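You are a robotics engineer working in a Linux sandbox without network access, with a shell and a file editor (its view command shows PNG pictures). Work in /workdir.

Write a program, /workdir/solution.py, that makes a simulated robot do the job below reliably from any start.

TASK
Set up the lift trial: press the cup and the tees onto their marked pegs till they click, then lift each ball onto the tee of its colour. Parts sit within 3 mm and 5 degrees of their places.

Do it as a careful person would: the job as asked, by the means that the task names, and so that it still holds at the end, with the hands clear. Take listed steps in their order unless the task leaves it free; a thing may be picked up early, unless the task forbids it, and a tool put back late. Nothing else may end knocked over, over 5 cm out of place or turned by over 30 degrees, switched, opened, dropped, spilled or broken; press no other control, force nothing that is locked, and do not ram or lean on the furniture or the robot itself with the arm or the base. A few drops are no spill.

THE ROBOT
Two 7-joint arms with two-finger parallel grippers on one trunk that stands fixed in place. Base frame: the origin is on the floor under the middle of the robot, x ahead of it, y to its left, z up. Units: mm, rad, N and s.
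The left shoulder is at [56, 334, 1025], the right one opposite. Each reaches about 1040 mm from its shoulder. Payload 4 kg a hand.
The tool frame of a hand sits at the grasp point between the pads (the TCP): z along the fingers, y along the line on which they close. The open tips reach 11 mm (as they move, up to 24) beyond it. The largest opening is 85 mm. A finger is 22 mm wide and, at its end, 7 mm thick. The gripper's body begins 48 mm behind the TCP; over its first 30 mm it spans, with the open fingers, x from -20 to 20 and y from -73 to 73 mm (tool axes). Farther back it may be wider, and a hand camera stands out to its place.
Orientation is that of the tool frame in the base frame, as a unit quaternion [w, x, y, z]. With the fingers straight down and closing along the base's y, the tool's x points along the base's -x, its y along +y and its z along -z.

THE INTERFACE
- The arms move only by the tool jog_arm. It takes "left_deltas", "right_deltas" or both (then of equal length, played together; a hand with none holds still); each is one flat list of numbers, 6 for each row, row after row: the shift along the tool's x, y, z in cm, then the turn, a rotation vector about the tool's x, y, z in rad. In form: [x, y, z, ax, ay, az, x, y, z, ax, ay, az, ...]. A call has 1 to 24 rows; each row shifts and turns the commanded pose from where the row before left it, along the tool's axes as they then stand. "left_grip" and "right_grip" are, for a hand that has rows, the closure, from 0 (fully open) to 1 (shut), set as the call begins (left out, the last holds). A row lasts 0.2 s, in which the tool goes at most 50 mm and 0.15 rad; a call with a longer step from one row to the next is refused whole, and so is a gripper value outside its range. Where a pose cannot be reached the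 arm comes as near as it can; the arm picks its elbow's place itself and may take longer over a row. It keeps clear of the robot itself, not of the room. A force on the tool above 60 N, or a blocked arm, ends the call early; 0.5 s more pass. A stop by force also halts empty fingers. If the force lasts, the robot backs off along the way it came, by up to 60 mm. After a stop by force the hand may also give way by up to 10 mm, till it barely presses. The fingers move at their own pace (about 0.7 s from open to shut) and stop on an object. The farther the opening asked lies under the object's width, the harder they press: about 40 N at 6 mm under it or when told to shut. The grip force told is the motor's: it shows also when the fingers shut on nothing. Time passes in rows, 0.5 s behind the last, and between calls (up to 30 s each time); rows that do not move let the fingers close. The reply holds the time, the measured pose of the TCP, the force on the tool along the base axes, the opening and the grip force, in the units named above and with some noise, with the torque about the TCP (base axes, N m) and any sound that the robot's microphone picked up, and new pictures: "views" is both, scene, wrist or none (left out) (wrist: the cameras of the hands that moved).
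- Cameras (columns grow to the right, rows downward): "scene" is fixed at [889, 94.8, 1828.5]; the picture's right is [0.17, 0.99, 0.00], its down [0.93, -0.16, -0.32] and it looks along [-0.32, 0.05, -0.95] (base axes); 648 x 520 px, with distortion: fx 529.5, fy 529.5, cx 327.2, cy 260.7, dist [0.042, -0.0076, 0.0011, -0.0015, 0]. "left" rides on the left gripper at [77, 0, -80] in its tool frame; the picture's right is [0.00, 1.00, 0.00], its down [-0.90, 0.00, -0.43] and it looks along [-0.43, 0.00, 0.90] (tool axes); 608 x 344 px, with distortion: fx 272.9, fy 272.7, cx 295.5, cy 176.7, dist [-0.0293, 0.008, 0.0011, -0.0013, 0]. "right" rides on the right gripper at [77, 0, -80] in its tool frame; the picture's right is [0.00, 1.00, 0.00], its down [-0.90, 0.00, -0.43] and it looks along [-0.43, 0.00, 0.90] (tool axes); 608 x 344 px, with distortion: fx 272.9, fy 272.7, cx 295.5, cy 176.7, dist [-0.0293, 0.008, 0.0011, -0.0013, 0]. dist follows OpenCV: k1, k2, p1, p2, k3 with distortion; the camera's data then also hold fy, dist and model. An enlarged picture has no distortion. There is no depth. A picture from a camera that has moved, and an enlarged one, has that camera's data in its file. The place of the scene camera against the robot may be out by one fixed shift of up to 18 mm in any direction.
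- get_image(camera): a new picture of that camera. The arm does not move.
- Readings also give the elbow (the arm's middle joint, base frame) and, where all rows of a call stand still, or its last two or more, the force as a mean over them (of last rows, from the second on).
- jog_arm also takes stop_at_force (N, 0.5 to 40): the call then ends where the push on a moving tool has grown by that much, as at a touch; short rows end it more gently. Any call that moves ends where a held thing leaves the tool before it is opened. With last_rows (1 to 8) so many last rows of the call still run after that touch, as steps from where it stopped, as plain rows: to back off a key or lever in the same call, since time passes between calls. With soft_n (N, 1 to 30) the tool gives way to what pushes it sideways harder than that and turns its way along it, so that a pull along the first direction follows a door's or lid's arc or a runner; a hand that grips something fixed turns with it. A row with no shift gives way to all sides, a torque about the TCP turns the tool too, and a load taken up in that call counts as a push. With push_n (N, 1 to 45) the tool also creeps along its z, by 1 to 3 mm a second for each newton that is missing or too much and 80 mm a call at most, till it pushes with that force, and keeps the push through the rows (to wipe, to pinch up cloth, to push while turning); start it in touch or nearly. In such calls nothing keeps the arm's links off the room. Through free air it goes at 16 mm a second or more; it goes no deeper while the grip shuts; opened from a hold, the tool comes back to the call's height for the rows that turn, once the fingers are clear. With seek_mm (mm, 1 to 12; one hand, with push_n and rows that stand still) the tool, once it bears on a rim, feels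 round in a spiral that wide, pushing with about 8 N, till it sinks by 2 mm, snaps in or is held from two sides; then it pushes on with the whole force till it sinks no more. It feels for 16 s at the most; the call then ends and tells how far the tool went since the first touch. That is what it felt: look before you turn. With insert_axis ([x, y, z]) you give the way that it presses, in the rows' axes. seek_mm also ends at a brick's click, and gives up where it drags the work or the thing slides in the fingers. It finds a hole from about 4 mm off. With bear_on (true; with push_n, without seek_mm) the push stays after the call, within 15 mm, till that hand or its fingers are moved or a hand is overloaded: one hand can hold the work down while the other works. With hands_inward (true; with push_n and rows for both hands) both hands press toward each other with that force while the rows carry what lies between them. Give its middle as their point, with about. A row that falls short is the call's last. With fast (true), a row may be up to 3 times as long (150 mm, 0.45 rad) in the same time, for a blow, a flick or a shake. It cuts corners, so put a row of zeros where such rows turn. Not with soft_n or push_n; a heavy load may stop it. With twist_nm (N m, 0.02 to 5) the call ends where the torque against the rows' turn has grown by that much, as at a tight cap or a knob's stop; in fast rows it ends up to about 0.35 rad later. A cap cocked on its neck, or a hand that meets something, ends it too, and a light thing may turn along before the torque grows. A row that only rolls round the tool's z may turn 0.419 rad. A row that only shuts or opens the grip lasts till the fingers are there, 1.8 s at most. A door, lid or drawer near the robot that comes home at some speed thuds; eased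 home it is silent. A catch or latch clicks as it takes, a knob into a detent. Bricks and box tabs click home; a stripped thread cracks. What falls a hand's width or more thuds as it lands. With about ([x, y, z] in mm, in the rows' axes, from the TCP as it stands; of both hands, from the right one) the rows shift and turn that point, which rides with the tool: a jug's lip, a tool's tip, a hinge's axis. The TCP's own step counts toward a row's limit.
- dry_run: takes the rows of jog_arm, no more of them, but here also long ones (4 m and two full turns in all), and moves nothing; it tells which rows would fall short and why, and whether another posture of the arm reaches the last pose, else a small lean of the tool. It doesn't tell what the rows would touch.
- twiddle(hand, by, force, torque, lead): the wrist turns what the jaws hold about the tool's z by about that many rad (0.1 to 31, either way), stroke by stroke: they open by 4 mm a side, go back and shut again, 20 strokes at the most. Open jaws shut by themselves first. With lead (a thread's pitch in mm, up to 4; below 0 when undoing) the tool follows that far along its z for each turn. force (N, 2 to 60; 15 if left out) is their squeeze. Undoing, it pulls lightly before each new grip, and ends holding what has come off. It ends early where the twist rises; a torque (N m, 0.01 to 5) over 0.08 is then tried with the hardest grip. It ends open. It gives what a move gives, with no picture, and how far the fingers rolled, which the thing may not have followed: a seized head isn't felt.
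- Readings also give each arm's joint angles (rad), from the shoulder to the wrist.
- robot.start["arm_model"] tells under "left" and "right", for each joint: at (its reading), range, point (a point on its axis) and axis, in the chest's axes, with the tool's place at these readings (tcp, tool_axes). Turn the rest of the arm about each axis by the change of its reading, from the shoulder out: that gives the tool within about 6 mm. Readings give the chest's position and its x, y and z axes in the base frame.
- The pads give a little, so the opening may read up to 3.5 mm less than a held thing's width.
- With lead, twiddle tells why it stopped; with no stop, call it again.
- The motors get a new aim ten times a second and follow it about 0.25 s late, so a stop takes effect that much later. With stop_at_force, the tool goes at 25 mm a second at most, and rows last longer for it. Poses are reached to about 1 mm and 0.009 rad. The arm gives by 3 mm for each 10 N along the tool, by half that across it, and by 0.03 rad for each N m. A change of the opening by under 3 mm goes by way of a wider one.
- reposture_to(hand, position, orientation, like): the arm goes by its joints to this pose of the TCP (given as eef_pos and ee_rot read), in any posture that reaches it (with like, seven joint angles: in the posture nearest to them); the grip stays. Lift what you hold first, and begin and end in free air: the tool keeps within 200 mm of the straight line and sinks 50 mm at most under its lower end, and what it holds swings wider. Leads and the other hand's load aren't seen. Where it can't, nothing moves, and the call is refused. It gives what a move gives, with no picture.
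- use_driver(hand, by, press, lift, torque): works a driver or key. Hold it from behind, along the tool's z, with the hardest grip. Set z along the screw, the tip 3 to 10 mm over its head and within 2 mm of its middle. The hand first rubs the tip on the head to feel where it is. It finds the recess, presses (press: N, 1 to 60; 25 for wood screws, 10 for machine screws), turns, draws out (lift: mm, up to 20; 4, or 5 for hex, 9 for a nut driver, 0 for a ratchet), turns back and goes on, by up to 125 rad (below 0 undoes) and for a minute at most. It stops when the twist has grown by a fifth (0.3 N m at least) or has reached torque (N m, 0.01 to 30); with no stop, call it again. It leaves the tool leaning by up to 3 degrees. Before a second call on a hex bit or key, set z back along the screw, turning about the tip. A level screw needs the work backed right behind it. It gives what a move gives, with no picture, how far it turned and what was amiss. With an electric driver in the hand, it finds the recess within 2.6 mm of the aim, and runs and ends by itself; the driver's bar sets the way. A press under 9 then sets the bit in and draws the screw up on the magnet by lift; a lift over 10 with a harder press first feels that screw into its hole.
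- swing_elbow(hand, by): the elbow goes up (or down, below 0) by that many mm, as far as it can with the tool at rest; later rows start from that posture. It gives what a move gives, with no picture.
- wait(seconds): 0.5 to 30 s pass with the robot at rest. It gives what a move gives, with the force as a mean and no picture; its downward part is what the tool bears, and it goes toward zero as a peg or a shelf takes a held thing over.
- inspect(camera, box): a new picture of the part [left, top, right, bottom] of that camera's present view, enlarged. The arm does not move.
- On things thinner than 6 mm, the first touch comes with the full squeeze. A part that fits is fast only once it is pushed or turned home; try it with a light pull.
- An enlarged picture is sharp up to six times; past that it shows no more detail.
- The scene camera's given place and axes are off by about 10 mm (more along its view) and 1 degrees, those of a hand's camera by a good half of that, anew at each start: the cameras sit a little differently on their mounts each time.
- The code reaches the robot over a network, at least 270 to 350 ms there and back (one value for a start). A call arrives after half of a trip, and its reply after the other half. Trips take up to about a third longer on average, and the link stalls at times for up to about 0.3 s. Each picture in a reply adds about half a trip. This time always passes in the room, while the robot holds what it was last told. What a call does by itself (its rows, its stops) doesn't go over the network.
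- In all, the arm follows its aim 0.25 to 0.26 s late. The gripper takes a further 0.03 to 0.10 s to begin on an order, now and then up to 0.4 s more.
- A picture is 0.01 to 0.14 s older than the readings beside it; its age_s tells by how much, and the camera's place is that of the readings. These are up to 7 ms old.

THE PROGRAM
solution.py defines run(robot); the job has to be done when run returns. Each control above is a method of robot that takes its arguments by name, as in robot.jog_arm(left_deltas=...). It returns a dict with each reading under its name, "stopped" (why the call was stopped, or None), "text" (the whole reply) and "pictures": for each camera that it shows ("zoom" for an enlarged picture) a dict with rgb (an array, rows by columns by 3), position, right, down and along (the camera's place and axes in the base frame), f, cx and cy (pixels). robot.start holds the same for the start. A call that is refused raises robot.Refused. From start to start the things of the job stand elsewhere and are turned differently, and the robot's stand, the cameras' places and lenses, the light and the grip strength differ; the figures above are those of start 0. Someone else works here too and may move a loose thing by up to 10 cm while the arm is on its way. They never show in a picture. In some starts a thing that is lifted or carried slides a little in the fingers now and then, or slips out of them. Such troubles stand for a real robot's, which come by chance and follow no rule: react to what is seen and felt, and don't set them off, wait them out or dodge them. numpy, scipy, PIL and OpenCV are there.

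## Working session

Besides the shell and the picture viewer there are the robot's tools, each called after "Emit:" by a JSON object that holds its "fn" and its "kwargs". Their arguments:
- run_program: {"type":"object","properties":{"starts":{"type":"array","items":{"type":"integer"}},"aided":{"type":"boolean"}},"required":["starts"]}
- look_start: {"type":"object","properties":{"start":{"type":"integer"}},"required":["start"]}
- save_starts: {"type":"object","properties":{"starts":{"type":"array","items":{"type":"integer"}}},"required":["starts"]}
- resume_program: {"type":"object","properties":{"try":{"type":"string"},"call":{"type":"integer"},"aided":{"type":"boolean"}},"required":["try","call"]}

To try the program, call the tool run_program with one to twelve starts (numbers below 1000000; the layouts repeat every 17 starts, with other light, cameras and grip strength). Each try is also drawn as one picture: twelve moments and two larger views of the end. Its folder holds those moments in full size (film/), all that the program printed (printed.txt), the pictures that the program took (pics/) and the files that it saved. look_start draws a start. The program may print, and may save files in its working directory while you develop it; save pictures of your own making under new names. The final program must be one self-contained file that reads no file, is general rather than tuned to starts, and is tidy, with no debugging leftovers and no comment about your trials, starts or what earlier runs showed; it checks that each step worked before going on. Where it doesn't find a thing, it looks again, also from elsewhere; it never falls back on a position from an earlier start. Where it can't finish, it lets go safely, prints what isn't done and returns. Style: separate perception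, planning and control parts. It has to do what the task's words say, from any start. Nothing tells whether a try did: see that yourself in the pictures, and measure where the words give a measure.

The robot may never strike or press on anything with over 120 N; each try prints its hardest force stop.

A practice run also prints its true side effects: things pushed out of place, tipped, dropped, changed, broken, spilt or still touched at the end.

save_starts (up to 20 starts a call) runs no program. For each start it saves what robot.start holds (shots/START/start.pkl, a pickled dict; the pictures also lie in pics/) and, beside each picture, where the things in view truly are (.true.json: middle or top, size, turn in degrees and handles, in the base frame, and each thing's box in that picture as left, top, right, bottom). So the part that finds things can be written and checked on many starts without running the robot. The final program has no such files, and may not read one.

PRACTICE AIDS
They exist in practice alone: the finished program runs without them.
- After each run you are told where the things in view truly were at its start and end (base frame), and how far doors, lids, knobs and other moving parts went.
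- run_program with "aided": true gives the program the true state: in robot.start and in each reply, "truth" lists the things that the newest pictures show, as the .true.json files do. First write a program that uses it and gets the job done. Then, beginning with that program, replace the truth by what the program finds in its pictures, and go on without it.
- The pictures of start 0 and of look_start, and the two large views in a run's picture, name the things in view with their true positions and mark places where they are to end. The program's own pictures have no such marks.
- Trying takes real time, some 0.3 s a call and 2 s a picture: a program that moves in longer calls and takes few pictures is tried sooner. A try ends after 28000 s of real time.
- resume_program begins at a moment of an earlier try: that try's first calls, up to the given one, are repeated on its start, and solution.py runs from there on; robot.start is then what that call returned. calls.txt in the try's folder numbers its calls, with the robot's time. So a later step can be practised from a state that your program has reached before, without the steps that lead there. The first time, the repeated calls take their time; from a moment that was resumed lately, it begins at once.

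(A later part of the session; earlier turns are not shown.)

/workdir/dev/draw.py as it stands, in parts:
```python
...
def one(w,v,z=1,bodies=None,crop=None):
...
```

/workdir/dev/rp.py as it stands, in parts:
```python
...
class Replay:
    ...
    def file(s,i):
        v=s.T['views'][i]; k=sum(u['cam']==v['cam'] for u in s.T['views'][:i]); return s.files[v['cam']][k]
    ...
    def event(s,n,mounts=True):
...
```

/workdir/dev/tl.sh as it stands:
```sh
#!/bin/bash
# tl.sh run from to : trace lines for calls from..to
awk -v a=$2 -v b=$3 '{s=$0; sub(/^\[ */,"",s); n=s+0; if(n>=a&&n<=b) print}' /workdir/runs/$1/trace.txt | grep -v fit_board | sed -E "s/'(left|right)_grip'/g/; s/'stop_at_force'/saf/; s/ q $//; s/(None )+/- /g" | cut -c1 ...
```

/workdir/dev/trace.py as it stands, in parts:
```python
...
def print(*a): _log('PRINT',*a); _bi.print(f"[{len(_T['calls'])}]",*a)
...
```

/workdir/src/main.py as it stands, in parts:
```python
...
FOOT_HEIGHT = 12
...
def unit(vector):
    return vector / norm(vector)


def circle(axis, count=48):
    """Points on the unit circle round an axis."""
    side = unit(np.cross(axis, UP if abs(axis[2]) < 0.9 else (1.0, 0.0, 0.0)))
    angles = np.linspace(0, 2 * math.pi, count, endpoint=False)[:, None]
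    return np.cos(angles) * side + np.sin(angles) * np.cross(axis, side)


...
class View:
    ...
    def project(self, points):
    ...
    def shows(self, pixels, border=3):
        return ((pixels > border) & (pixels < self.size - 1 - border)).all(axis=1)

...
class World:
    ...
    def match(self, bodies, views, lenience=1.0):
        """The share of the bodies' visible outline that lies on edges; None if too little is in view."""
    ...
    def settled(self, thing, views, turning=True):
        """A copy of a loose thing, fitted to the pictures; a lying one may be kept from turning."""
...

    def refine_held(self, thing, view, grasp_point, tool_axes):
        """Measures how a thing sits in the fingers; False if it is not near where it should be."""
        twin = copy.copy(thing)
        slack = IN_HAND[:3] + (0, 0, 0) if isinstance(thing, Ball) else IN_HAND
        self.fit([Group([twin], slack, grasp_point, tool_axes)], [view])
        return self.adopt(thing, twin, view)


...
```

```bash
cd /workdir && dev/tl.sh 021_start160 30 150 220
```

```text
[ 30 t= 64.5] jog right 7 {g: 0.0} [758.3, 48.9, 958.1] gap 85.2 F [-0.1, 0.3, -0.4] q [1.3, -0.8, 1.3, -0.8]
[ 32 t= 69.1] jog right 15 {g: 0.0} [499.8, -428.0, 1022.2] gap 85.2 F [0.3, 0.2, -0.5] q [1.3, -0.6, 0.6, 0.8]
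[ 33 t= 74.0] reposture_to right [499.7, -427.8, 1022.0] [-0.44, 0.066, -0.108, 2.021, -0.297, 0.569, 0.546]
[ 34 t= 74.0] ev5 update - 27.6s red ball:[0.8, -0.3, 0.2] yellow ball:[-0.8, 0.1, 0.3] green ball:[0.7, 1.9, -2.1] blue ball:[-0.6, 0.6, -0.4] purple ball:[0.1, 0.0, 0.6] cup:[0.8, 0.0, 0.0] red tee:[0.5, -0.0, -0.5] ye
[ 34 t= 74.0] ev0 calibrate True 38.2s board:[4.0, -0.0, 0.3] axis [-0.07, -1.0, 0.0] true tilt 0 table 730.0 match 0.95 1.00 scene [-3.3, -11.0, 18.7][-0.0028, 0.0088, -0.007] left [0.7, -1.7, 6.2][0.0008, -0.0003, -0.0
[ 34 t= 74.0] ===== cup
[ 36 t=108.0] jog right 11 {g: 0.19} [596.8, -187.7, 838.2] gap 69.2 F [-0.1, 0.1, -0.2] q [-0.0, 0.2, 0.0, -0.2]
[ 38 t=108.0] ev7 update - 0.3s  | board 0.95 | 0.86 0.93 0.92 0.93 0.88 0.89 0.88 0.87 0.84 0.90 0.91
[ 38 t=108.0] ev8 refine True 0.1s cup:[0.0, 0.3, 0.0] match 1.00 moved [-0.8, 0.3, 0.6]
[ 39 t=111.0] jog right 2 {} [593.3, -188.5, 838.5] gap 69.2 F [-0.2, 0.6, -0.3]
[ 40 t=113.8] jog right 2 {saf: 8} [593.7, -188.8, 789.1] gap 69.2 F [0.4, 0.6, -0.1]
[ 41 t=113.8] ev9 update - 0.1s  | board 0.89 | - 0.99 0.81 - 0.77 0.91 0.91
[ 41 t=113.8] ev10 refine True 0.1s cup:[-0.0, 0.2, 0.0] match 0.99 moved [-0.0, -0.1, 0.0]
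[ 42 t=116.7] jog right 1 {g: 1.0} [593.5, -189.1, 789.4] gap 56.3 F [-0.5, -0.3, -0.5]
[ 44 t=121.3] jog right 11 {} [643.3, -150.4, 842.9] gap 56.3 F [0.2, 0.7, 0.6] q [0.8, -0.2, 0.7, -1.0]
[ 44 t=121.3] DROP cup [646.0, -153.0, 784.0]
[ 45 t=122.6] jog right 1 {g: 0.18} [642.8, -149.5, 842.3] gap 71.1 F [-0.3, 1.2, -0.5]
[ 46 t=124.5] jog right 1 {g: 1.0} [642.8, -149.5, 842.3] gap 0.0 F [-0.2, 0.9, -0.4]
[ 46 t=124.5] PRINT Setback: the cup slipped out of the fingers.
[ 47 t=125.9] jog right 2 {} [643.4, -149.6, 892.4] gap 0.0 F [-0.1, 0.1, -0.3]
[ 48 t=128.2] ===== cup
[ 49 t=129.5] jog right 2 {} [643.4, -153.1, 957.5] gap 0.0 F [0.2, 0.6, -0.4]
[ 50 t=132.5] jog right 9 {g: 0.0} [499.1, -426.9, 1025.0] gap 85.0 F [0.5, -0.4, 0.0] q [0.3, -0.3, 0.6, 0.6]
[ 51 t=134.7] reposture_to right [499.1, -426.8, 1024.5] [-0.429, 0.065, -0.105, 2.011, -0.276, 0.588, 0.517]
[ 52 t=134.7] ev11 update - 3.8s  | board 1.00 | 0.86 0.93 0.92 0.92 0.90 ? 0.96 0.98 0.94 0.38 0.98
[ 54 t=142.1] jog right 7 {g: 0.0} [533.0, -198.7, 957.3] gap 85.0 F [-0.6, 0.1, 0.2] q [0.3, 0.3, 0.6, -0.8]
[ 57 t=146.0] jog right 8 {g: 0.0} [515.6, -264.4, 959.8] gap 85.0 F [-0.2, -0.8, -0.4] q [-1.2, -0.0, 0.2, 0.8]
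[ 59 t=146.0] ev12 update - 10.5s cup:[-0.6, 0.7, 0.4] axis [-0.12, -0.99, -0.01] true tilt 90 blue tee:[-0.5, 0.5, 0.0] | board 0.93 | 0.86 0.92 0.92 0.93 0.88 0.95 0.84 0.86 0.83 0.97 0.87
[ 61 t=166.8] jog right 24 {g: 0.19} [561.0, -230.2, 849.9] gap 68.8 F [0.4, 0.6, -0.2] q [-0.1, -0.9, 0.9, -0.9]
[ 62 t=167.9] jog right 1 {g: 0.19} [562.5, -230.1, 812.4] gap 68.8 F [0.0, -0.8, -0.4]
[ 64 t=167.9] ev13 update - 0.3s  | board 0.96 | 0.88 0.92 0.88 0.93 0.88 0.67 0.82 0.95 0.72 0.92 0.95
[ 64 t=167.9] ev14 refine False 0.2s cup:[-0.6, 0.7, 0.4] axis [-0.12, -0.99, -0.01] true tilt 90 match 0.62 moved [0.0, 0.0, 0.0]
[ 64 t=167.9] PRINT Setback: the cup is not seen where it was.
[ 65 t=171.1] jog right 2 {} [561.5, -229.8, 861.8] gap 68.8 F [-0.3, -0.4, -0.3]
[ 66 t=173.4] ===== cup
[ 67 t=175.1] jog right 3 {} [560.3, -228.0, 958.2] gap 68.8 F [-0.7, -0.3, -0.1]
[ 68 t=179.4] jog right 16 {g: 0.0} [501.7, -430.8, 1024.6] gap 84.8 F [-0.3, -0.1, -0.6] q [-0.2, -0.3, 0.6, 0.5]
[ 69 t=180.9] reposture_to right [502.0, -430.5, 1024.5] [-0.539, 0.077, -0.211, 2.002, -0.271, 0.581, 0.518]
[ 70 t=180.9] ev15 update - 3.3s  | board 1.00 | 0.86 0.92 0.92 0.92 0.89 ? 0.95 0.98 0.94 0.93 0.98
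[ 72 t=187.8] jog right 7 {g: 0.0} [533.3, -199.9, 958.0] gap 84.8 F [0.1, -0.4, 1.2] q [0.3, 0.3, 0.6, -0.8]
[ 75 t=191.7] jog right 8 {g: 0.0} [514.5, -263.4, 959.4] gap 84.8 F [-0.3, 0.0, 0.0] q [-1.1, -0.1, 0.2, 0.9]
[ 77 t=191.7] ev16 update - 9.5s cup:[-0.5, 0.4, 0.2] axis [-0.12, -0.99, -0.01] true tilt 90 | board 0.93 | 0.86 0.93 0.92 0.92 0.88 0.95 0.86 0.86 0.84 0.97 0.89
[ 79 t=211.0] jog right 24 {g: 0.19} [562.2, -229.9, 848.4] gap 68.8 F [1.0, 0.0, -0.4] q [-0.1, -0.8, 0.9, -0.9]
[ 80 t=212.0] jog right 1 {g: 0.19} [562.0, -228.1, 810.4] gap 68.8 F [0.1, -0.3, 0.1]
[ 82 t=212.0] ev17 update - 0.2s  | board 0.96 | 0.87 0.91 0.88 0.93 0.85 0.69 0.72 0.93 0.74 0.94 0.95
[ 82 t=212.0] ev18 refine False 0.1s cup:[-0.5, 0.4, 0.2] axis [-0.12, -0.99, -0.01] true tilt 90 match 0.64 moved [0.0, 0.0, 0.0]
[ 82 t=212.0] PRINT Setback: the cup is not seen where it was.
[ 83 t=215.1] jog right 2 {} [561.7, -228.6, 861.2] gap 68.8 F [-0.1, -0.2, 0.6]
[ 84 t=217.4] ===== cup
[ 85 t=218.9] jog right 3 {} [562.6, -230.3, 958.6] gap 68.8 F [0.7, -1.0, -0.2]
[ 86 t=223.3] jog right 16 {g: 0.0} [499.2, -429.9, 1022.7] gap 84.7 F [-0.8, 0.1, -0.3] q [-0.2, -0.3, 0.6, 0.5]
[ 87 t=224.7] reposture_to right [499.3, -429.7, 1022.5] [-0.508, 0.072, -0.18, 2.011, -0.276, 0.579, 0.524]
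[ 88 t=224.7] ev19 update - 2.7s  | board 1.00 | 0.86 0.93 0.92 0.92 0.88 ? 0.96 0.98 0.94 0.93 0.98
[ 90 t=230.9] jog right 7 {g: 0.0} [532.7, -199.2, 957.8] gap 84.7 F [0.4, 0.9, -0.2] q [0.3, 0.3, 0.6, -0.8]
[ 93 t=234.8] jog right 8 {g: 0.0} [516.6, -263.4, 959.2] gap 84.7 F [-0.2, 0.0, -0.4] q [-1.2, -0.1, 0.2, 0.8]
[ 95 t=234.8] ev20 update - 10.6s cup:[-0.5, 0.8, 0.2] axis [-0.12, -0.99, -0.01] true tilt 90 | board 0.91 | 0.86 0.92 0.92 0.93 0.90 0.95 0.84 0.86 0.83 0.97 0.86
[ 97 t=255.1] jog right 24 {g: 0.19} [560.0, -228.6, 849.2] gap 68.7 F [-0.4, -0.8, -0.3] q [-0.1, -0.8, 0.9, -0.9]
[ 98 t=256.1] jog right 1 {g: 0.19} [559.9, -229.0, 812.1] gap 68.7 F [0.4, 0.1, -0.1]
[100 t=256.1] ev21 update - 0.3s  | board 0.95 | 0.87 0.93 0.89 0.90 0.89 0.65 0.75 0.90 0.76 0.93 0.98
[100 t=256.1] ev22 refine False 0.2s cup:[-0.5, 0.8, 0.2] axis [-0.12, -0.99, -0.01] true tilt 90 match 0.59 moved [0.0, 0.0, 0.0]
[100 t=256.1] PRINT Setback: the cup is not seen where it was.
[101 t=259.2] jog right 2 {} [560.4, -228.3, 862.7] gap 68.7 F [-0.7, 0.2, -0.5]
[102 t=261.5] ===== cup
[103 t=263.1] jog right 3 {} [559.0, -228.2, 958.1] gap 68.7 F [0.5, -0.6, -0.4]
[104 t=267.5] jog right 16 {g: 0.0} [500.6, -430.9, 1023.6] gap 85.0 F [0.3, -0.4, -1.0] q [-0.2, -0.3, 0.6, 0.5]
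[105 t=268.9] reposture_to right [500.7, -430.7, 1023.4] [-0.55, 0.079, -0.216, 2.0, -0.279, 0.59, 0.531]
[106 t=268.9] ev23 update - 3.2s  | board 0.99 | 0.86 0.93 0.92 0.92 0.89 ? 0.96 0.98 0.94 0.93 0.98
[108 t=275.8] jog right 7 {g: 0.0} [532.4, -197.8, 956.6] gap 85.0 F [0.3, -0.6, -0.5] q [0.3, 0.3, 0.6, -0.8]
[111 t=279.7] jog right 8 {g: 0.0} [514.8, -265.7, 959.8] gap 85.0 F [-0.5, 0.8, -0.2] q [-1.1, -0.1, 0.2, 0.8]
[113 t=279.7] ev24 update - 10.9s cup:[-0.7, 0.4, 0.3] axis [-0.12, -0.99, -0.01] true tilt 90 | board 0.92 | 0.86 0.93 0.92 0.92 0.90 0.94 0.84 0.85 0.83 0.97 0.89
[115 t=300.7] jog right 24 {g: 0.19} [564.8, -228.0, 848.4] gap 68.7 F [0.6, 0.7, 0.3] q [-0.1, -0.8, 0.9, -0.9]
[116 t=301.8] jog right 1 {g: 0.19} [564.1, -227.3, 813.0] gap 68.7 F [-0.4, 0.8, 0.5]
[118 t=301.8] ev25 update - 0.3s  | board 0.95 | 0.87 0.89 0.88 0.91 0.88 0.70 0.78 0.91 0.71 0.89 0.98
[118 t=301.8] ev26 refine True 0.2s cup:[-2.7, -10.4, 0.5] axis [0.13, 0.99, 0.02] true tilt 90 match 0.70 moved [-10.3, -76.3, -0.9]
[118 t=301.8] PRINT Setback: the cup has moved.
[119 t=304.9] jog right 2 {} [562.8, -228.3, 862.6] gap 68.7 F [-0.9, 0.1, -0.6]
[120 t=307.2] ===== cup
[121 t=307.2] dry_run right hand would fall short: row 11, 12, 13, 14, 15, 16, 17, 18, 19 (row 11: joint 6 at its end (1 is at the shoulder); short by 1.0 mm and 0.07 rad; another po
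[122 t=312.4] jog right 3 {} [561.4, -228.8, 958.3] gap 68.7 F [-0.7, -0.4, -0.2]
[123 t=316.8] jog right 16 {g: 0.0} [501.3, -430.9, 1024.2] gap 84.8 F [-0.3, -0.7, 0.4] q [-0.2, -0.3, 0.6, 0.5]
[124 t=318.2] reposture_to right [501.4, -430.8, 1024.0] [-0.576, 0.079, -0.248, 2.002, -0.269, 0.581, 0.524]
[126 t=324.3] jog left 21 {g: 0.19} [567.8, -194.0, 819.1] gap 69.2 F [-0.6, -1.0, 0.8] q [0.1, -0.7, 0.9, -1.7]
[128 t=324.3] ev27 update - 0.2s  | board 1.00 | 0.86 0.93 0.92 0.92 0.90 0.39 - 0.98 - 0.88 0.97
[128 t=324.3] ev28 refine True 0.1s cup:[0.4, -1.8, 0.1] axis [-0.13, -0.99, 0.0] true tilt 90 match 0.78 moved [11.5, 74.0, 0.3]
[128 t=324.3] PRINT Setback: the cup has moved.
[129 t=327.1] jog left 2 {} [566.9, -193.5, 868.7] gap 69.2 F [-0.6, 0.1, 0.0]
[130 t=329.4] ===== cup
[131 t=333.0] jog left 2 {} [567.1, -190.8, 959.3] gap 69.2 F [-0.1, -0.4, 0.1]
[132 t=337.7] jog left 17 {g: 0.0} [501.9, 428.8, 1018.1] gap 85.0 F [0.8, -0.1, -0.8] q [-0.2, -0.3, 0.6, 0.5]
[133 t=338.9] reposture_to left [502.0, 428.5, 1017.9] [-0.517, 0.086, -0.192, 2.014, -0.284, 0.565, 0.532]
[135 t=344.5] jog right 20 {g: 0.19} [563.4, -232.2, 813.5] gap 68.7 F [-0.1, -0.7, 0.2] q [-0.0, -0.9, 0.9, -0.8]
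[137 t=344.5] ev29 update - 0.3s  | board 0.96 | 0.86 0.93 0.88 0.93 0.87 0.53 0.89 0.94 0.73 0.90 0.89
[137 t=344.5] ev30 refine False 0.1s cup:[0.4, -1.8, 0.1] axis [-0.13, -0.99, 0.0] true tilt 90 match 0.44 moved [0.0, 0.0, 0.0]
[137 t=344.5] PRINT Setback: the cup is not seen where it was.
[138 t=347.4] jog right 2 {} [561.7, -232.3, 864.1] gap 68.7 F [-0.3, 0.1, -0.5]
[139 t=349.8] ===== red tee
[140 t=351.2] jog right 3 {} [562.6, -232.3, 957.2] gap 68.7 F [0.1, -0.2, -1.2]
[141 t=355.7] jog right 16 {g: 0.0} [500.4, -429.2, 1023.7] gap 84.7 F [-0.4, 0.3, 0.9] q [-0.1, -0.3, 0.6, 0.5]
[142 t=356.8] reposture_to right [500.5, -428.7, 1023.8] [-0.445, 0.068, -0.112, 2.012, -0.297, 0.581, 0.545]
[143 t=356.8] ev31 update - 3.4s  | board 1.00 | 0.86 0.92 0.92 0.92 0.90 ? 0.96 0.98 0.95 0.93 0.98
[145 t=363.9] jog right 7 {g: 0.0} [532.6, -198.4, 957.7] gap 84.7 F [0.6, 1.2, -0.2] q [0.3, 0.3, 0.6, -0.8]
[148 t=368.2] jog right 8 {g: 0.0} [516.4, -266.2, 959.1] gap 84.7 F [0.5, -0.5, 0.4] q [-1.1, -0.1, 0.2, 0.8]
[150 t=368.2] ev32 update - 10.0s cup:[-0.8, 0.5, 0.6] axis [-0.12, -0.99, -0.02] true tilt 90 | board 0.92 | 0.86 0.92 0.92 0.92 0.89 0.95 0.82 0.83 0.82 0.96 0.88
```

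```bash
cd /workdir && cat dev/draw.py && cat > /tmp/a1.py <<'E'
from rp import *
R=Replay('021_start160')
w,a,k=R.event(14)
thing,view=a[0],a[1]
print(R.e['truth']['cup'])
print(thing.origin,thing.axis)
im=[one(w,view,2)]
raw=np.array(Image.open(R.file(view.id)).convert('RGB').resize((608*2,344*2),Image.BICUBIC))
Image.fromarray(np.vstack([im[0][:688,:1216],raw])).save('/workdir/v/a1.png')
tw=w.settled(thing,[view],True)
print(tw.origin,tw.axis,w.match([tw],[view]),w.match([thing],[view]))
E
dev/py /tmp/a1.py
```

```text
import numpy as np,cv2
def rgb_of(v): return np.clip(cv2.cvtColor(cv2.merge([v.hue,v.saturation,v.value]),cv2.COLOR_HSV2RGB)*215,0,255).astype(np.uint8)
def one(w,v,z=1,bodies=None,crop=None):
    im=cv2.resize(rgb_of(v),None,fx=z,fy=z,interpolation=cv2.INTER_CUBIC)
    P=lambda p:np.round((np.clip(p,-3000,3000)+.5)*z-.5).astype(np.int32)
    for p in v.patches(): cv2.polylines(im,[P(p.pixels)],True,(0,200,255),1)
    for b in bodies or (*w.discs,*w.things):
        if b.origin is None: continue
        pts,n,off=v.edges(b,w.others(b),3)
        if not len(pts): continue
        px=v.project(pts)
        for p,o,nn in zip(px,off,n):
            x,y=P(p); im[y:y+max(1,z//2),x:x+max(1,z//2)]=(255,0,255) if np.isnan(o) else (0,255,0) if abs(o)<1.5 else (255,255,0)
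    if crop: im=im[crop[1]*z:crop[3]*z,crop[0]*z:crop[2]*z]
    return im
def draw(w,views,cols,z=1,**k):
    ims=[one(w,v,z,**k) for v in views]; H=max(i.shape[0] for i in ims); W=max(i.shape[1] for i in ims)
    M=np.zeros((H*((len(ims)+cols-1)//cols),W*cols,3),np.uint8)
    for k,i in enumerate(ims): M[k//cols*H:k//cols*H+i.shape[0],k%cols*W:k%cols*W+i.shape[1]]=i
    return M
{'name': 'catch cup', 'centre': [565.0, -205.0, 758.0], 'size': [56.0, 56.0, 66.0], 'yaw': -7.0, 'tilt': 90, 'foot_top_z': [727.0, 790.0]}
[ 568.48 -171.58  758.71] [-0.12 -0.99 -0.01]
[ 566.71 -184.07  765.91] [-0.12 -0.98 -0.12] 0.27199082371827027 0.6195458491925064
```

View /workdir/v/a1.png

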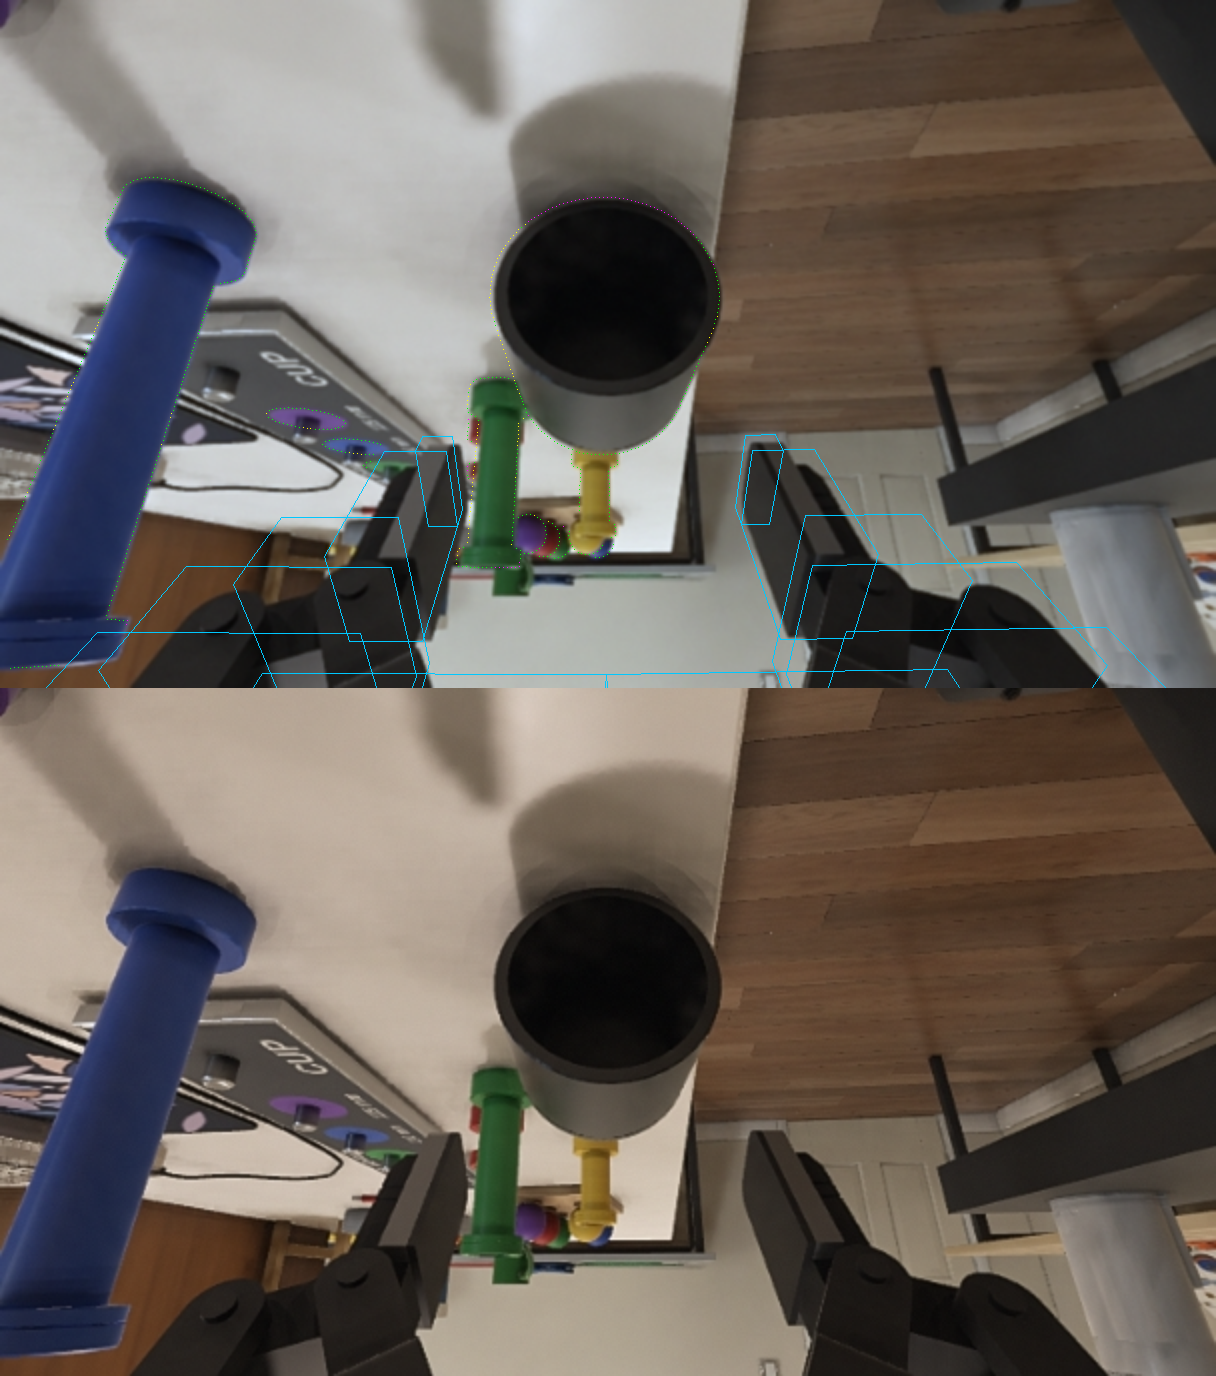

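```bash
cd /workdir && grep -h "push_n" runs/0{13,14,15,16,17,19,20,21}_*/trace.txt | grep -v -i "snap" | cut -c1-330 | head -30; grep -h "push_n" runs/0{13,14,15,16,17,19,20,21}_*/trace.txt | wc -l; grep -h "push_n" runs/016*/trace.txt | head -8 | cut -c1-330; grep -h -A1 "push_n" runs/0*/trace.txt | grep "stop_at_force': 3" | cut -c1-300 | head
```

```text
[174 t=332.4] jog right 4 {'push_n': 25, 'seek_mm': 4} [745.1, -154.0, 798.1] gap 55.3 F [4.1, 0.7, 5.8] q  the right tool went since the first touch: [-3.9, -1.0, -0.9]
[177 t=348.2] jog right 4 {'push_n': 25, 'seek_mm': 4} [737.5, -152.9, 799.8] gap 55.7 F [0.7, 2.7, 5.4] q  the right tool went since the first touch: [-0.4, 0.0, -0.3]
[312 t=589.1] jog right 4 {'push_n': 25, 'seek_mm': 4} [746.6, -151.7, 800.0] gap 55.4 F [0.2, 9.7, 6.6] q  the right tool went since the first touch: [-0.6, -0.3, -0.2]
[101 t=245.2] jog right 4 {'push_n': 25, 'seek_mm': 4} [748.7, -160.2, 813.4] gap 55.2 F [1.4, 2.1, 7.3] q  the right tool went since the first touch: [4.3, 0.3, -0.8]
[110 t=273.4] jog right 4 {'push_n': 25, 'seek_mm': 7} [745.7, -155.0, 814.0] gap 55.2 F [-0.8, -0.3, 6.9] q  the right tool went since the first touch: [1.3, 6.0, -0.3]
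[119 t=301.6] jog right 4 {'push_n': 25, 'seek_mm': 10} [748.8, -157.7, 813.5] gap 55.2 F [0.4, 0.5, 5.8] q  the right tool went since the first touch: [5.0, 2.8, -0.7]
[192 t=418.8] jog right 4 {'push_n': 25, 'seek_mm': 4} [742.3, 152.7, 788.5] gap 31.2 F [-0.6, 1.7, 9.5] q  the right tool went since the first touch: [0.3, -0.8, -0.2]
[203 t=449.0] jog right 4 {'push_n': 25, 'seek_mm': 7} [738.7, 145.3, 787.8] gap 30.7 F [3.7, -0.3, 8.0] q  the right tool went since the first touch: [-1.9, -5.3, -0.5]
[214 t=478.6] jog right 4 {'push_n': 25, 'seek_mm': 10} [743.0, 146.5, 787.1] gap 30.7 F [-3.0, 2.7, 9.5] q  the right tool went since the first touch: [2.3, -4.7, -0.9]
[266 t=572.0] jog left 4 {'push_n': 25, 'seek_mm': 4} [737.1, 158.1, 788.8] gap 31.9 F [0.1, 0.9, 8.8] q  the left tool went since the first touch: [0.0, -0.2, -0.3]
[278 t=603.5] jog left 4 {'push_n': 25, 'seek_mm': 7} [737.7, 152.4, 787.3] gap 31.9 F [2.9, 1.8, 6.2] q  the left tool went since the first touch: [1.6, -5.5, 0.0]
[289 t=633.3] jog left 4 {'push_n': 25, 'seek_mm': 10} [733.3, 153.2, 786.2] gap 31.9 F [5.4, 1.8, 6.1] q  the left tool went since the first touch: [-1.5, -5.7, -0.9]
[331 t=710.1] jog left 4 {'push_n': 25, 'seek_mm': 4} [734.0, 158.4, 788.7] gap 30.7 F [-0.1, 1.1, 7.7] q  the left tool went since the first touch: [-0.6, -0.5, -0.4]
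[342 t=740.6] jog left 4 {'push_n': 25, 'seek_mm': 7} [727.2, 156.2, 788.3] gap 30.7 F [7.9, -3.4, 6.8] q  the left tool went since the first touch: [-6.5, -1.4, -0.4]
[378 t=809.4] jog left 4 {'push_n': 25, 'seek_mm': 4} [733.0, 157.5, 787.6] gap 31.1 F [0.5, 0.3, 8.0] q  the left tool went since the first touch: [-0.4, -0.4, -0.2]
[386 t=835.9] jog left 4 {'push_n': 25, 'seek_mm': 7} [731.4, 153.4, 787.2] gap 31.1 F [6.7, 1.3, 6.3] q  the left tool went since the first touch: [-0.3, -6.1, -0.5]
[651 t=1317.2] jog left 4 {'push_n': 25, 'seek_mm': 4} [733.3, 163.0, 789.2] gap 30.9 F [2.0, 1.0, 6.4] q  the left tool went since the first touch: [0.0, 0.6, -0.2]
[658 t=1342.8] jog left 4 {'push_n': 25, 'seek_mm': 7} [726.7, 162.2, 788.4] gap 30.9 F [6.4, -4.1, 7.7] q  the left tool went since the first touch: [-6.4, 0.3, -0.6]
[694 t=1414.9] jog left 4 {'push_n': 25, 'seek_mm': 4} [729.6, 161.4, 790.2] gap 30.8 F [0.2, 0.4, 8.0] q  the left tool went since the first touch: [-0.6, -0.4, -0.1]
[705 t=1445.1] jog left 4 {'push_n': 25, 'seek_mm': 7} [724.4, 159.4, 789.7] gap 30.8 F [10.0, 0.8, 6.3] q  the left tool went since the first touch: [-5.1, -2.5, -0.7]
[716 t=1475.4] jog left 4 {'push_n': 25, 'seek_mm': 10} [731.3, 164.7, 788.8] gap 30.8 F [-2.9, 3.9, 8.6] q  the left tool went since the first touch: [5.6, 1.5, -0.3]
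[754 t=1547.7] jog left 4 {'push_n': 25, 'seek_mm': 4} [726.2, 161.0, 789.1] gap 30.9 F [0.5, 0.6, 7.4] q  the left tool went since the first touch: [-0.1, 0.5, -0.2]
[765 t=1577.6] jog left 4 {'push_n': 25, 'seek_mm': 7} [727.9, 154.8, 788.5] gap 30.9 F [2.6, 3.0, 6.5] q  the left tool went since the first touch: [3.0, -6.3, -0.6]
[776 t=1607.6] jog left 4 {'push_n': 25, 'seek_mm': 10} [729.9, 165.0, 788.7] gap 30.9 F [-5.8, 1.0, 7.5] q  the left tool went since the first touch: [5.4, 2.3, -0.1]
[815 t=1681.2] jog left 4 {'push_n': 25, 'seek_mm': 4} [727.4, 161.5, 789.3] gap 30.9 F [-0.2, 1.1, 8.6] q  the left tool went since the first touch: [0.0, 0.3, -0.2]
[824 t=1709.2] jog left 4 {'push_n': 25, 'seek_mm': 7} [719.4, 162.1, 788.5] gap 30.9 F [6.6, -4.2, 7.6] q  the left tool went since the first touch: [-7.1, 0.0, -0.6]
[835 t=1739.2] jog left 4 {'push_n': 25, 'seek_mm': 10} [730.1, 156.9, 787.8] gap 30.9 F [3.6, 1.0, 7.4] q  the left tool went since the first touch: [3.3, -5.0, -1.4]
[872 t=1809.3] jog left 4 {'push_n': 25, 'seek_mm': 4} [726.4, 161.3, 788.8] gap 30.8 F [1.1, 0.9, 7.1] q  the left tool went since the first touch: [0.3, 0.6, -0.2]
[880 t=1835.9] jog left 4 {'push_n': 25, 'seek_mm': 7} [725.3, 154.7, 788.0] gap 30.8 F [3.6, 2.1, 6.1] q  the left tool went since the first touch: [0.4, -6.8, -0.5]
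[124 t=258.5] jog left 4 {'push_n': 25, 'seek_mm': 4} [733.4, 160.4, 788.6] gap 31.2 F [1.4, 2.5, 7.0] q  the left tool went since the first touch: [0.1, 0.7, -0.3]
346
[ 49 t=128.7] jog right 4 {'push_n': 25, 'seek_mm': 4} [736.8, -136.3, 799.9] gap 55.8 F [1.1, 0.5, -1.0] q  the right tool went since the first touch: [-0.5, 0.1, -9.4] heard: snap stopped in row 4 (right hand): it sank and bears again, or is held from two sides; the commanded pose is now t
[ 66 t=157.0] jog right 4 {'push_n': 25, 'seek_mm': 4} [743.2, 161.6, 783.0] gap 27.8 F [0.1, 1.0, 0.1] q  the right tool went since the first touch: [-0.3, -0.2, -0.8] heard: snap stopped in row 4 (right hand): it sank and bears again, or is held from two sides; the commanded pose is now t
[ 87 t=188.4] jog right 4 {'push_n': 25, 'seek_mm': 4} [744.4, 105.3, 803.5] gap 27.2 F [1.1, 0.9, 0.0] q  the right tool went since the first touch: [-0.1, 0.3, -0.8] heard: snap stopped in row 4 (right hand): it sank and bears again, or is held from two sides; the commanded pose is now t
[108 t=219.7] jog right 4 {'push_n': 25, 'seek_mm': 4} [743.5, 48.0, 828.5] gap 27.7 F [-0.6, -0.1, 1.1] q  the right tool went since the first touch: [-0.1, 1.1, -0.8] heard: snap stopped in row 4 (right hand): it sank and bears again, or is held from two sides; the commanded pose is now t
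[126 t=247.9] jog right 4 {'push_n': 25, 'seek_mm': 4} [740.9, -10.5, 853.0] gap 27.0 F [0.3, -1.0, 1.2] q  the right tool went since the first touch: [-0.3, 0.5, -0.8] heard: snap stopped in row 4 (right hand): it sank and bears again, or is held from two sides; the commanded pose is now t
[147 t=279.3] jog right 4 {'push_n': 25, 'seek_mm': 4} [740.2, -67.9, 878.2] gap 27.2 F [0.7, -0.6, 0.4] q  the right tool went since the first touch: [-0.6, 0.2, -0.8] heard: snap stopped in row 4 (right hand): it sank and bears again, or is held from two sides; the commanded pose is now t
[ 55 t=137.9] jog right 4 {'push_n': 25, 'seek_mm': 4} [746.0, -148.3, 799.9] gap 55.4 F [0.4, 0.6, 0.2] q  the right tool went since the first touch: [0.2, 0.5, -0.7] heard: snap stopped in row 4 (right hand): it sank and bears again, or is held from two sides; the commanded pose is now t
[ 75 t=171.4] jog right 4 {'push_n': 25, 'seek_mm': 4} [743.6, 146.0, 782.4] gap 27.7 F [0.5, 0.9, 0.7] q  the right tool went since the first touch: [-1.2, 0.1, -9.7] heard: snap stopped in row 4 (right hand): it sank and bears again, or is held from two sides; the commanded pose is now t
[164 t=309.3] jog right 4 {'stop_at_force': 3} [744.0, -143.6, 799.8] gap 56.1 F [0.0, 0.0, 0.6] stopped in row 4 (right hand): the force on the tool changed by as much as was asked; the commanded pose now l
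[158 t=317.1] jog right 4 {'stop_at_force': 3} [725.2, -150.6, 799.0] gap 54.6 F [-1.5, 1.1, 0.2] stopped in row 1 (right hand): the force on the tool changed by as much as was asked; the commanded pose now l
[175 t=333.7] jog right 4 {'stop_at_force': 3} [745.1, -154.1, 798.1] gap 55.3 F [-0.2, 0.5, 0.3] q  stopped in row 3 (right hand): the force on the tool changed by as much as was asked; the commanded pose now l
[178 t=349.6] jog right 4 {'stop_at_force': 3} [737.6, -152.9, 799.8] gap 55.7 F [0.1, 1.4, 0.5] q  stopped in row 3 (right hand): the force on the tool changed by as much as was asked; the commanded pose now l
[313 t=590.1] jog right 4 {'stop_at_force': 3} [746.6, -151.7, 799.9] gap 55.4 F [-1.4, -0.4, 0.4] q  stopped in row 1 (right hand): the force on the tool changed by as much as was asked; the commanded pose now l
[224 t=444.6] jog right 4 {'stop_at_force': 3} [746.7, -151.9, 798.3] gap 55.6 F [-0.7, -0.6, -0.4] q  stopped in row 4 (right hand): the force on the tool changed by as much as was asked; the commanded pose now l
[ 45 t=324.7] jog right 4 {'stop_at_force': 3} [729.3, -142.9, 772.7] gap 54.9 F [0.0, 0.2, -1.4] q  stopped in row 4 (right hand): the force on the tool changed by as much as was asked; the commanded pose now l
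[318 t=587.2] jog left 4 {'stop_at_force': 3} [741.4, -151.1, 785.7] gap 55.8 F [0.0, -0.7, -0.2] q  stopped in row 2 (left hand): the force on the tool changed by as much as was asked; the commanded pose now li
[402 t=813.0] jog right 4 {'stop_at_force': 3} [725.3, -163.4, 786.0] gap 55.0 F [-1.0, 0.1, 0.9] q  stopped in row 3 (right hand): the force on the tool changed by as much as was asked; the commanded pose now l
```

```bash
cd /workdir && cat > /tmp/a2.py <<'E'
from rp import *
ims=[]
for run in ('021_start159','021_start160'):
    R=Replay(run)
    for n,e in enumerate(R.T['events']):
        if e['name'] in('refine','refine_held') and e['args'][0][1]=='cup':
            w,a,k=R.event(n); t=R.e['truth']['cup']
            print(run,n,e['name'],e['call'],a[0].middle,a[0].axis,t['centre'],t['tilt'],t['yaw'])
            v=a[1]; raw=np.array(Image.open(R.file(v.id)).convert('RGB'))[:,130:480].copy()
            cv2.putText(raw,f"{run[-3:]} {n}",(5,20),0,0.6,(255,255,0),2); ims.append(raw)
print(len(ims))
ims=ims[:24]
while len(ims)%6: ims.append(ims[0]*0)
Image.fromarray(np.vstack([np.hstack(ims[i:i+6]) for i in range(0,len(ims),6)])).save('/workdir/v/a2.png')
E
dev/py /tmp/a2.py
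```

```text
021_start159 8 refine 38 [ 634.01 -216.33  762.03] [0. 0. 1.] [635.0, -217.0, 763.0] 0 -95.0
021_start159 10 refine 42 [ 634.15 -218.42  762.87] [0. 0. 1.] [635.0, -217.0, 763.0] 0 -95.0
021_start159 76 refine 272 [ 663.6  -271.94  758.35] [ 0.12 -0.99 -0.02] [664.0, -271.0, 758.0] 90 -172.0
021_start159 78 refine 284 [ 665.13 -283.49  758.34] [-0.13  0.99 -0.  ] [664.0, -271.0, 758.0] 90 -172.0
021_start159 80 refine 293 [ 663.72 -270.96  758.24] [ 0.14 -0.99  0.03] [664.0, -271.0, 758.0] 90 -172.0
021_start159 82 refine 305 [ 665.48 -283.72  758.2 ] [-0.13  0.99 -0.  ] [664.0, -271.0, 758.0] 90 -172.0
021_start159 84 refine 308 [ 665.49 -283.95  757.85] [-0.13  0.99  0.01] [664.0, -271.0, 758.0] 90 -172.0
021_start159 85 refine_held 314 [ 656.9  -159.58  883.96] [-0. -0.  1.] [657.0, -159.0, 897.0] 179 28.0
021_start160 8 refine 38 [ 597.81 -187.98  762.38] [0. 0. 1.] [597.0, -188.0, 763.0] 0 -118.0
021_start160 10 refine 41 [ 597.02 -187.66  763.03] [0. 0. 1.] [597.0, -188.0, 763.0] 0 -118.0
021_start160 14 refine 64 [ 564.45 -204.33  758.37] [-0.12 -0.99 -0.01] [565.0, -205.0, 758.0] 90 -7.0
021_start160 18 refine 82 [ 564.49 -204.55  758.25] [-0.12 -0.99 -0.01] [565.0, -205.0, 758.0] 90 -7.0
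021_start160 22 refine 100 [ 564.47 -204.21  758.22] [-0.12 -0.99 -0.01] [565.0, -205.0, 758.0] 90 -7.0
021_start160 26 refine 118 [ 564.32 -204.56  758.35] [-0.12 -0.99 -0.01] [565.0, -205.0, 758.0] 90 -7.0
021_start160 28 refine 128 [ 562.29 -215.38  758.5 ] [0.13 0.99 0.02] [565.0, -205.0, 758.0] 90 -7.0
021_start160 30 refine 137 [ 565.43 -206.82  758.08] [-0.13 -0.99  0.  ] [565.0, -205.0, 758.0] 90 -7.0
021_start160 91 refine 348 [ 564.24 -204.47  758.62] [-0.12 -0.99 -0.02] [565.0, -205.0, 758.0] 90 -7.0
021_start160 93 refine 358 [ 562.39 -216.73  758.59] [0.13 0.99 0.03] [565.0, -205.0, 758.0] 90 -7.0
021_start160 95 refine 366 [ 564.75 -206.09  758.52] [-0.13 -0.99  0.02] [565.0, -205.0, 758.0] 90 -7.0
021_start160 97 refine 376 [ 562.65 -215.65  758.4 ] [0.13 0.99 0.02] [565.0, -205.0, 758.0] 90 -7.0
021_start160 99 refine 383 [ 562.75 -206.33  764.49] [0.05 0.99 0.15] [565.0, -205.0, 758.0] 90 -7.0
021_start160 101 refine 390 [ 563.27 -217.69  758.06] [0.13 0.99 0.  ] [565.0, -205.0, 758.0] 90 -7.0
021_start160 103 refine 393 [ 562.9  -217.55  758.05] [0.13 0.99 0.  ] [565.0, -205.0, 758.0] 90 -7.0
021_start160 104 refine_held 398 [ 651.71 -214.47  802.26] [ 0.01 -0.    1.  ] [653.0, -214.0, 814.0] 179 -47.0
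24
```

View /workdir/v/a2.png

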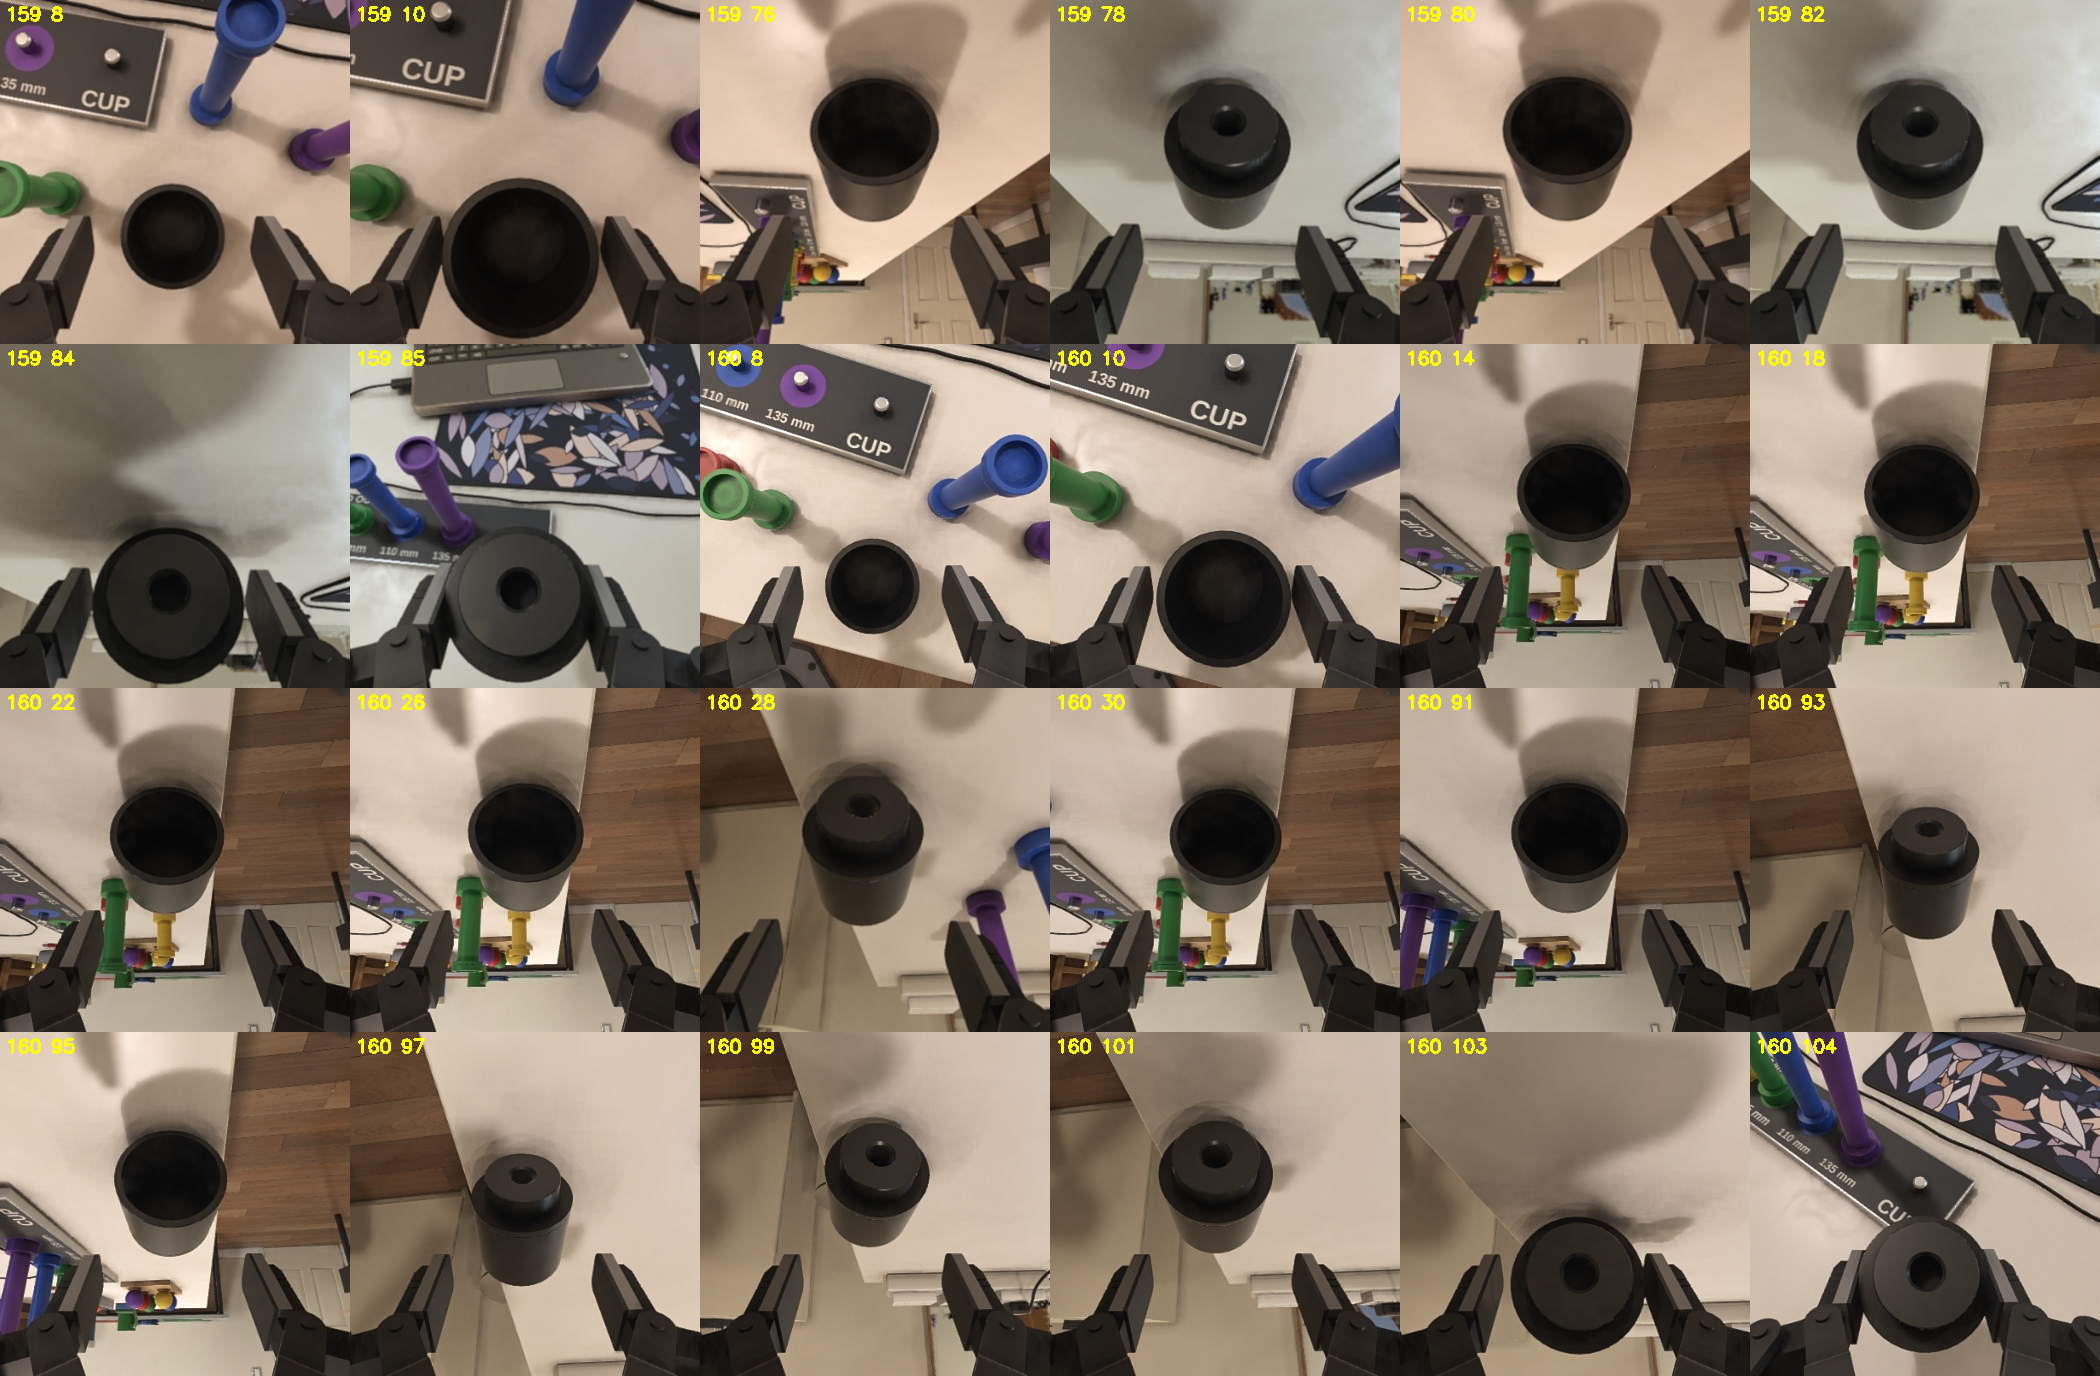

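```bash
cd /workdir && cat > /tmp/a3.py <<'E'
from rp import *
import os
def cue(cup,view):
    near=cup.origin+cup.axis*cup.height if (view.eye-cup.middle)@cup.axis>0 else cup.origin+cup.axis*FOOT_HEIGHT
    def val(rs):
        px=view.project(np.vstack([near+r*circle(cup.axis) for r in rs])); px=px[view.shows(px)]
        c,r=px.round().astype(int).T; return np.median(view.value[r,c])
    return val((12,15,18)),val((26.3,)),abs(unit(view.eye-near)@cup.axis)
out=[]
for d in sorted(glob.glob('/workdir/runs/0[12]*')):
    if not os.path.exists(d+'/trace.pkl'): continue
    try: R=Replay(d)
    except Exception as e: continue
    for n,e in enumerate(R.T['events']):
        if e['name'] in('refine','refine_held') and e['args'][0][1]=='cup':
            try: w,a,k=R.event(n)
            except Exception as ex: continue
            t=R.e['truth'].get('cup')
            v=a[1]
            if not isinstance(v,View): continue
            c=w.settled(a[0],[v],False) if e['name']=='refine' else a[0]
            if (w.match([c],[v]) or 0)<(w.match([a[0]],[v]) or 0): c=a[0]
            i,r,co=cue(c,v)
            out.append((i/r,d[-12:],n,e['name'],round(float(i),3),round(float(r),3),round(co,2),t and t['tilt']))
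out.sort()
print(len(out), np.percentile([o[0] for o in out],[0,10,50,90]))
for o in out[-32:]: print(round(o[0],2),*o[1:])
E
dev/py /tmp/a3.py
```

```text
250 [nan nan nan nan]
0.43 /014_start15 17 refine_held 0.059 0.138 0.98 1
0.43 014_start101 27 refine 0.101 0.234 0.99 0
0.46 s/013_start4 12 refine 0.106 0.231 0.98 0
0.46 /013_start12 11 refine_held 0.077 0.167 0.97 0
0.47 019_start152 11 refine_held 0.08 0.169 0.98 0
0.48 /014_start16 38 refine 0.096 0.201 0.98 0
0.48 021_start162 16 refine 0.065 0.135 0.98 90
0.48 s/010_start0 8 refine_held 0.074 0.153 0.97 0
0.48 019_start153 11 refine_held 0.064 0.133 0.97 0
0.49 s/013_start4 10 refine 0.119 0.243 0.99 0
0.5 014_start101 30 refine_held 0.072 0.146 0.98 0
0.51 016_start131 11 refine_held 0.091 0.178 0.98 0
0.51 015_start123 11 refine_held 0.064 0.125 0.98 1
0.53 /014_start16 16 refine 0.16 0.3 0.14 90
0.54 s/013_start4 13 refine_held 0.097 0.179 0.98 0
0.57 /014_start16 20 refine 0.137 0.239 0.75 90
0.58 016_start132 11 refine_held 0.083 0.143 0.98 0
0.59 021_start162 14 refine 0.06 0.101 0.82 90
0.66 014_start101 20 refine 0.131 0.2 0.76 90
0.74 021_start160 93 refine 0.149 0.2 0.69 90
0.75 014_start101 14 refine 0.363 0.483 0.01 74
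0.78 021_start160 97 refine 0.17 0.219 0.68 90
0.88 021_start160 28 refine 0.162 0.184 0.76 90
1.01 s/013_start4 8 refine 0.339 0.335 0.92 0
1.17 017_start136 160 refine_held 0.407 0.347 0.98 83
1.25 021_start160 101 refine 0.21 0.168 0.85 90
1.27 021_start159 82 refine 0.241 0.189 0.84 90
1.28 021_start159 78 refine 0.216 0.168 0.84 90
1.29 021_start159 85 refine_held 0.311 0.241 0.99 179
1.37 021_start160 104 refine_held 0.29 0.212 0.98 179
1.61 021_start160 103 refine 0.203 0.126 0.98 90
1.67 021_start159 84 refine 0.196 0.117 0.99 90
numpy/_core/fromnumeric.py:3860: RuntimeWarning: Mean of empty slice.
  return _methods._mean(a, axis=axis, dtype=dtype,
numpy/_core/_methods.py:144: RuntimeWarning: invalid value encountered in divide
  ret = ret.dtype.type(ret / rcount)
```

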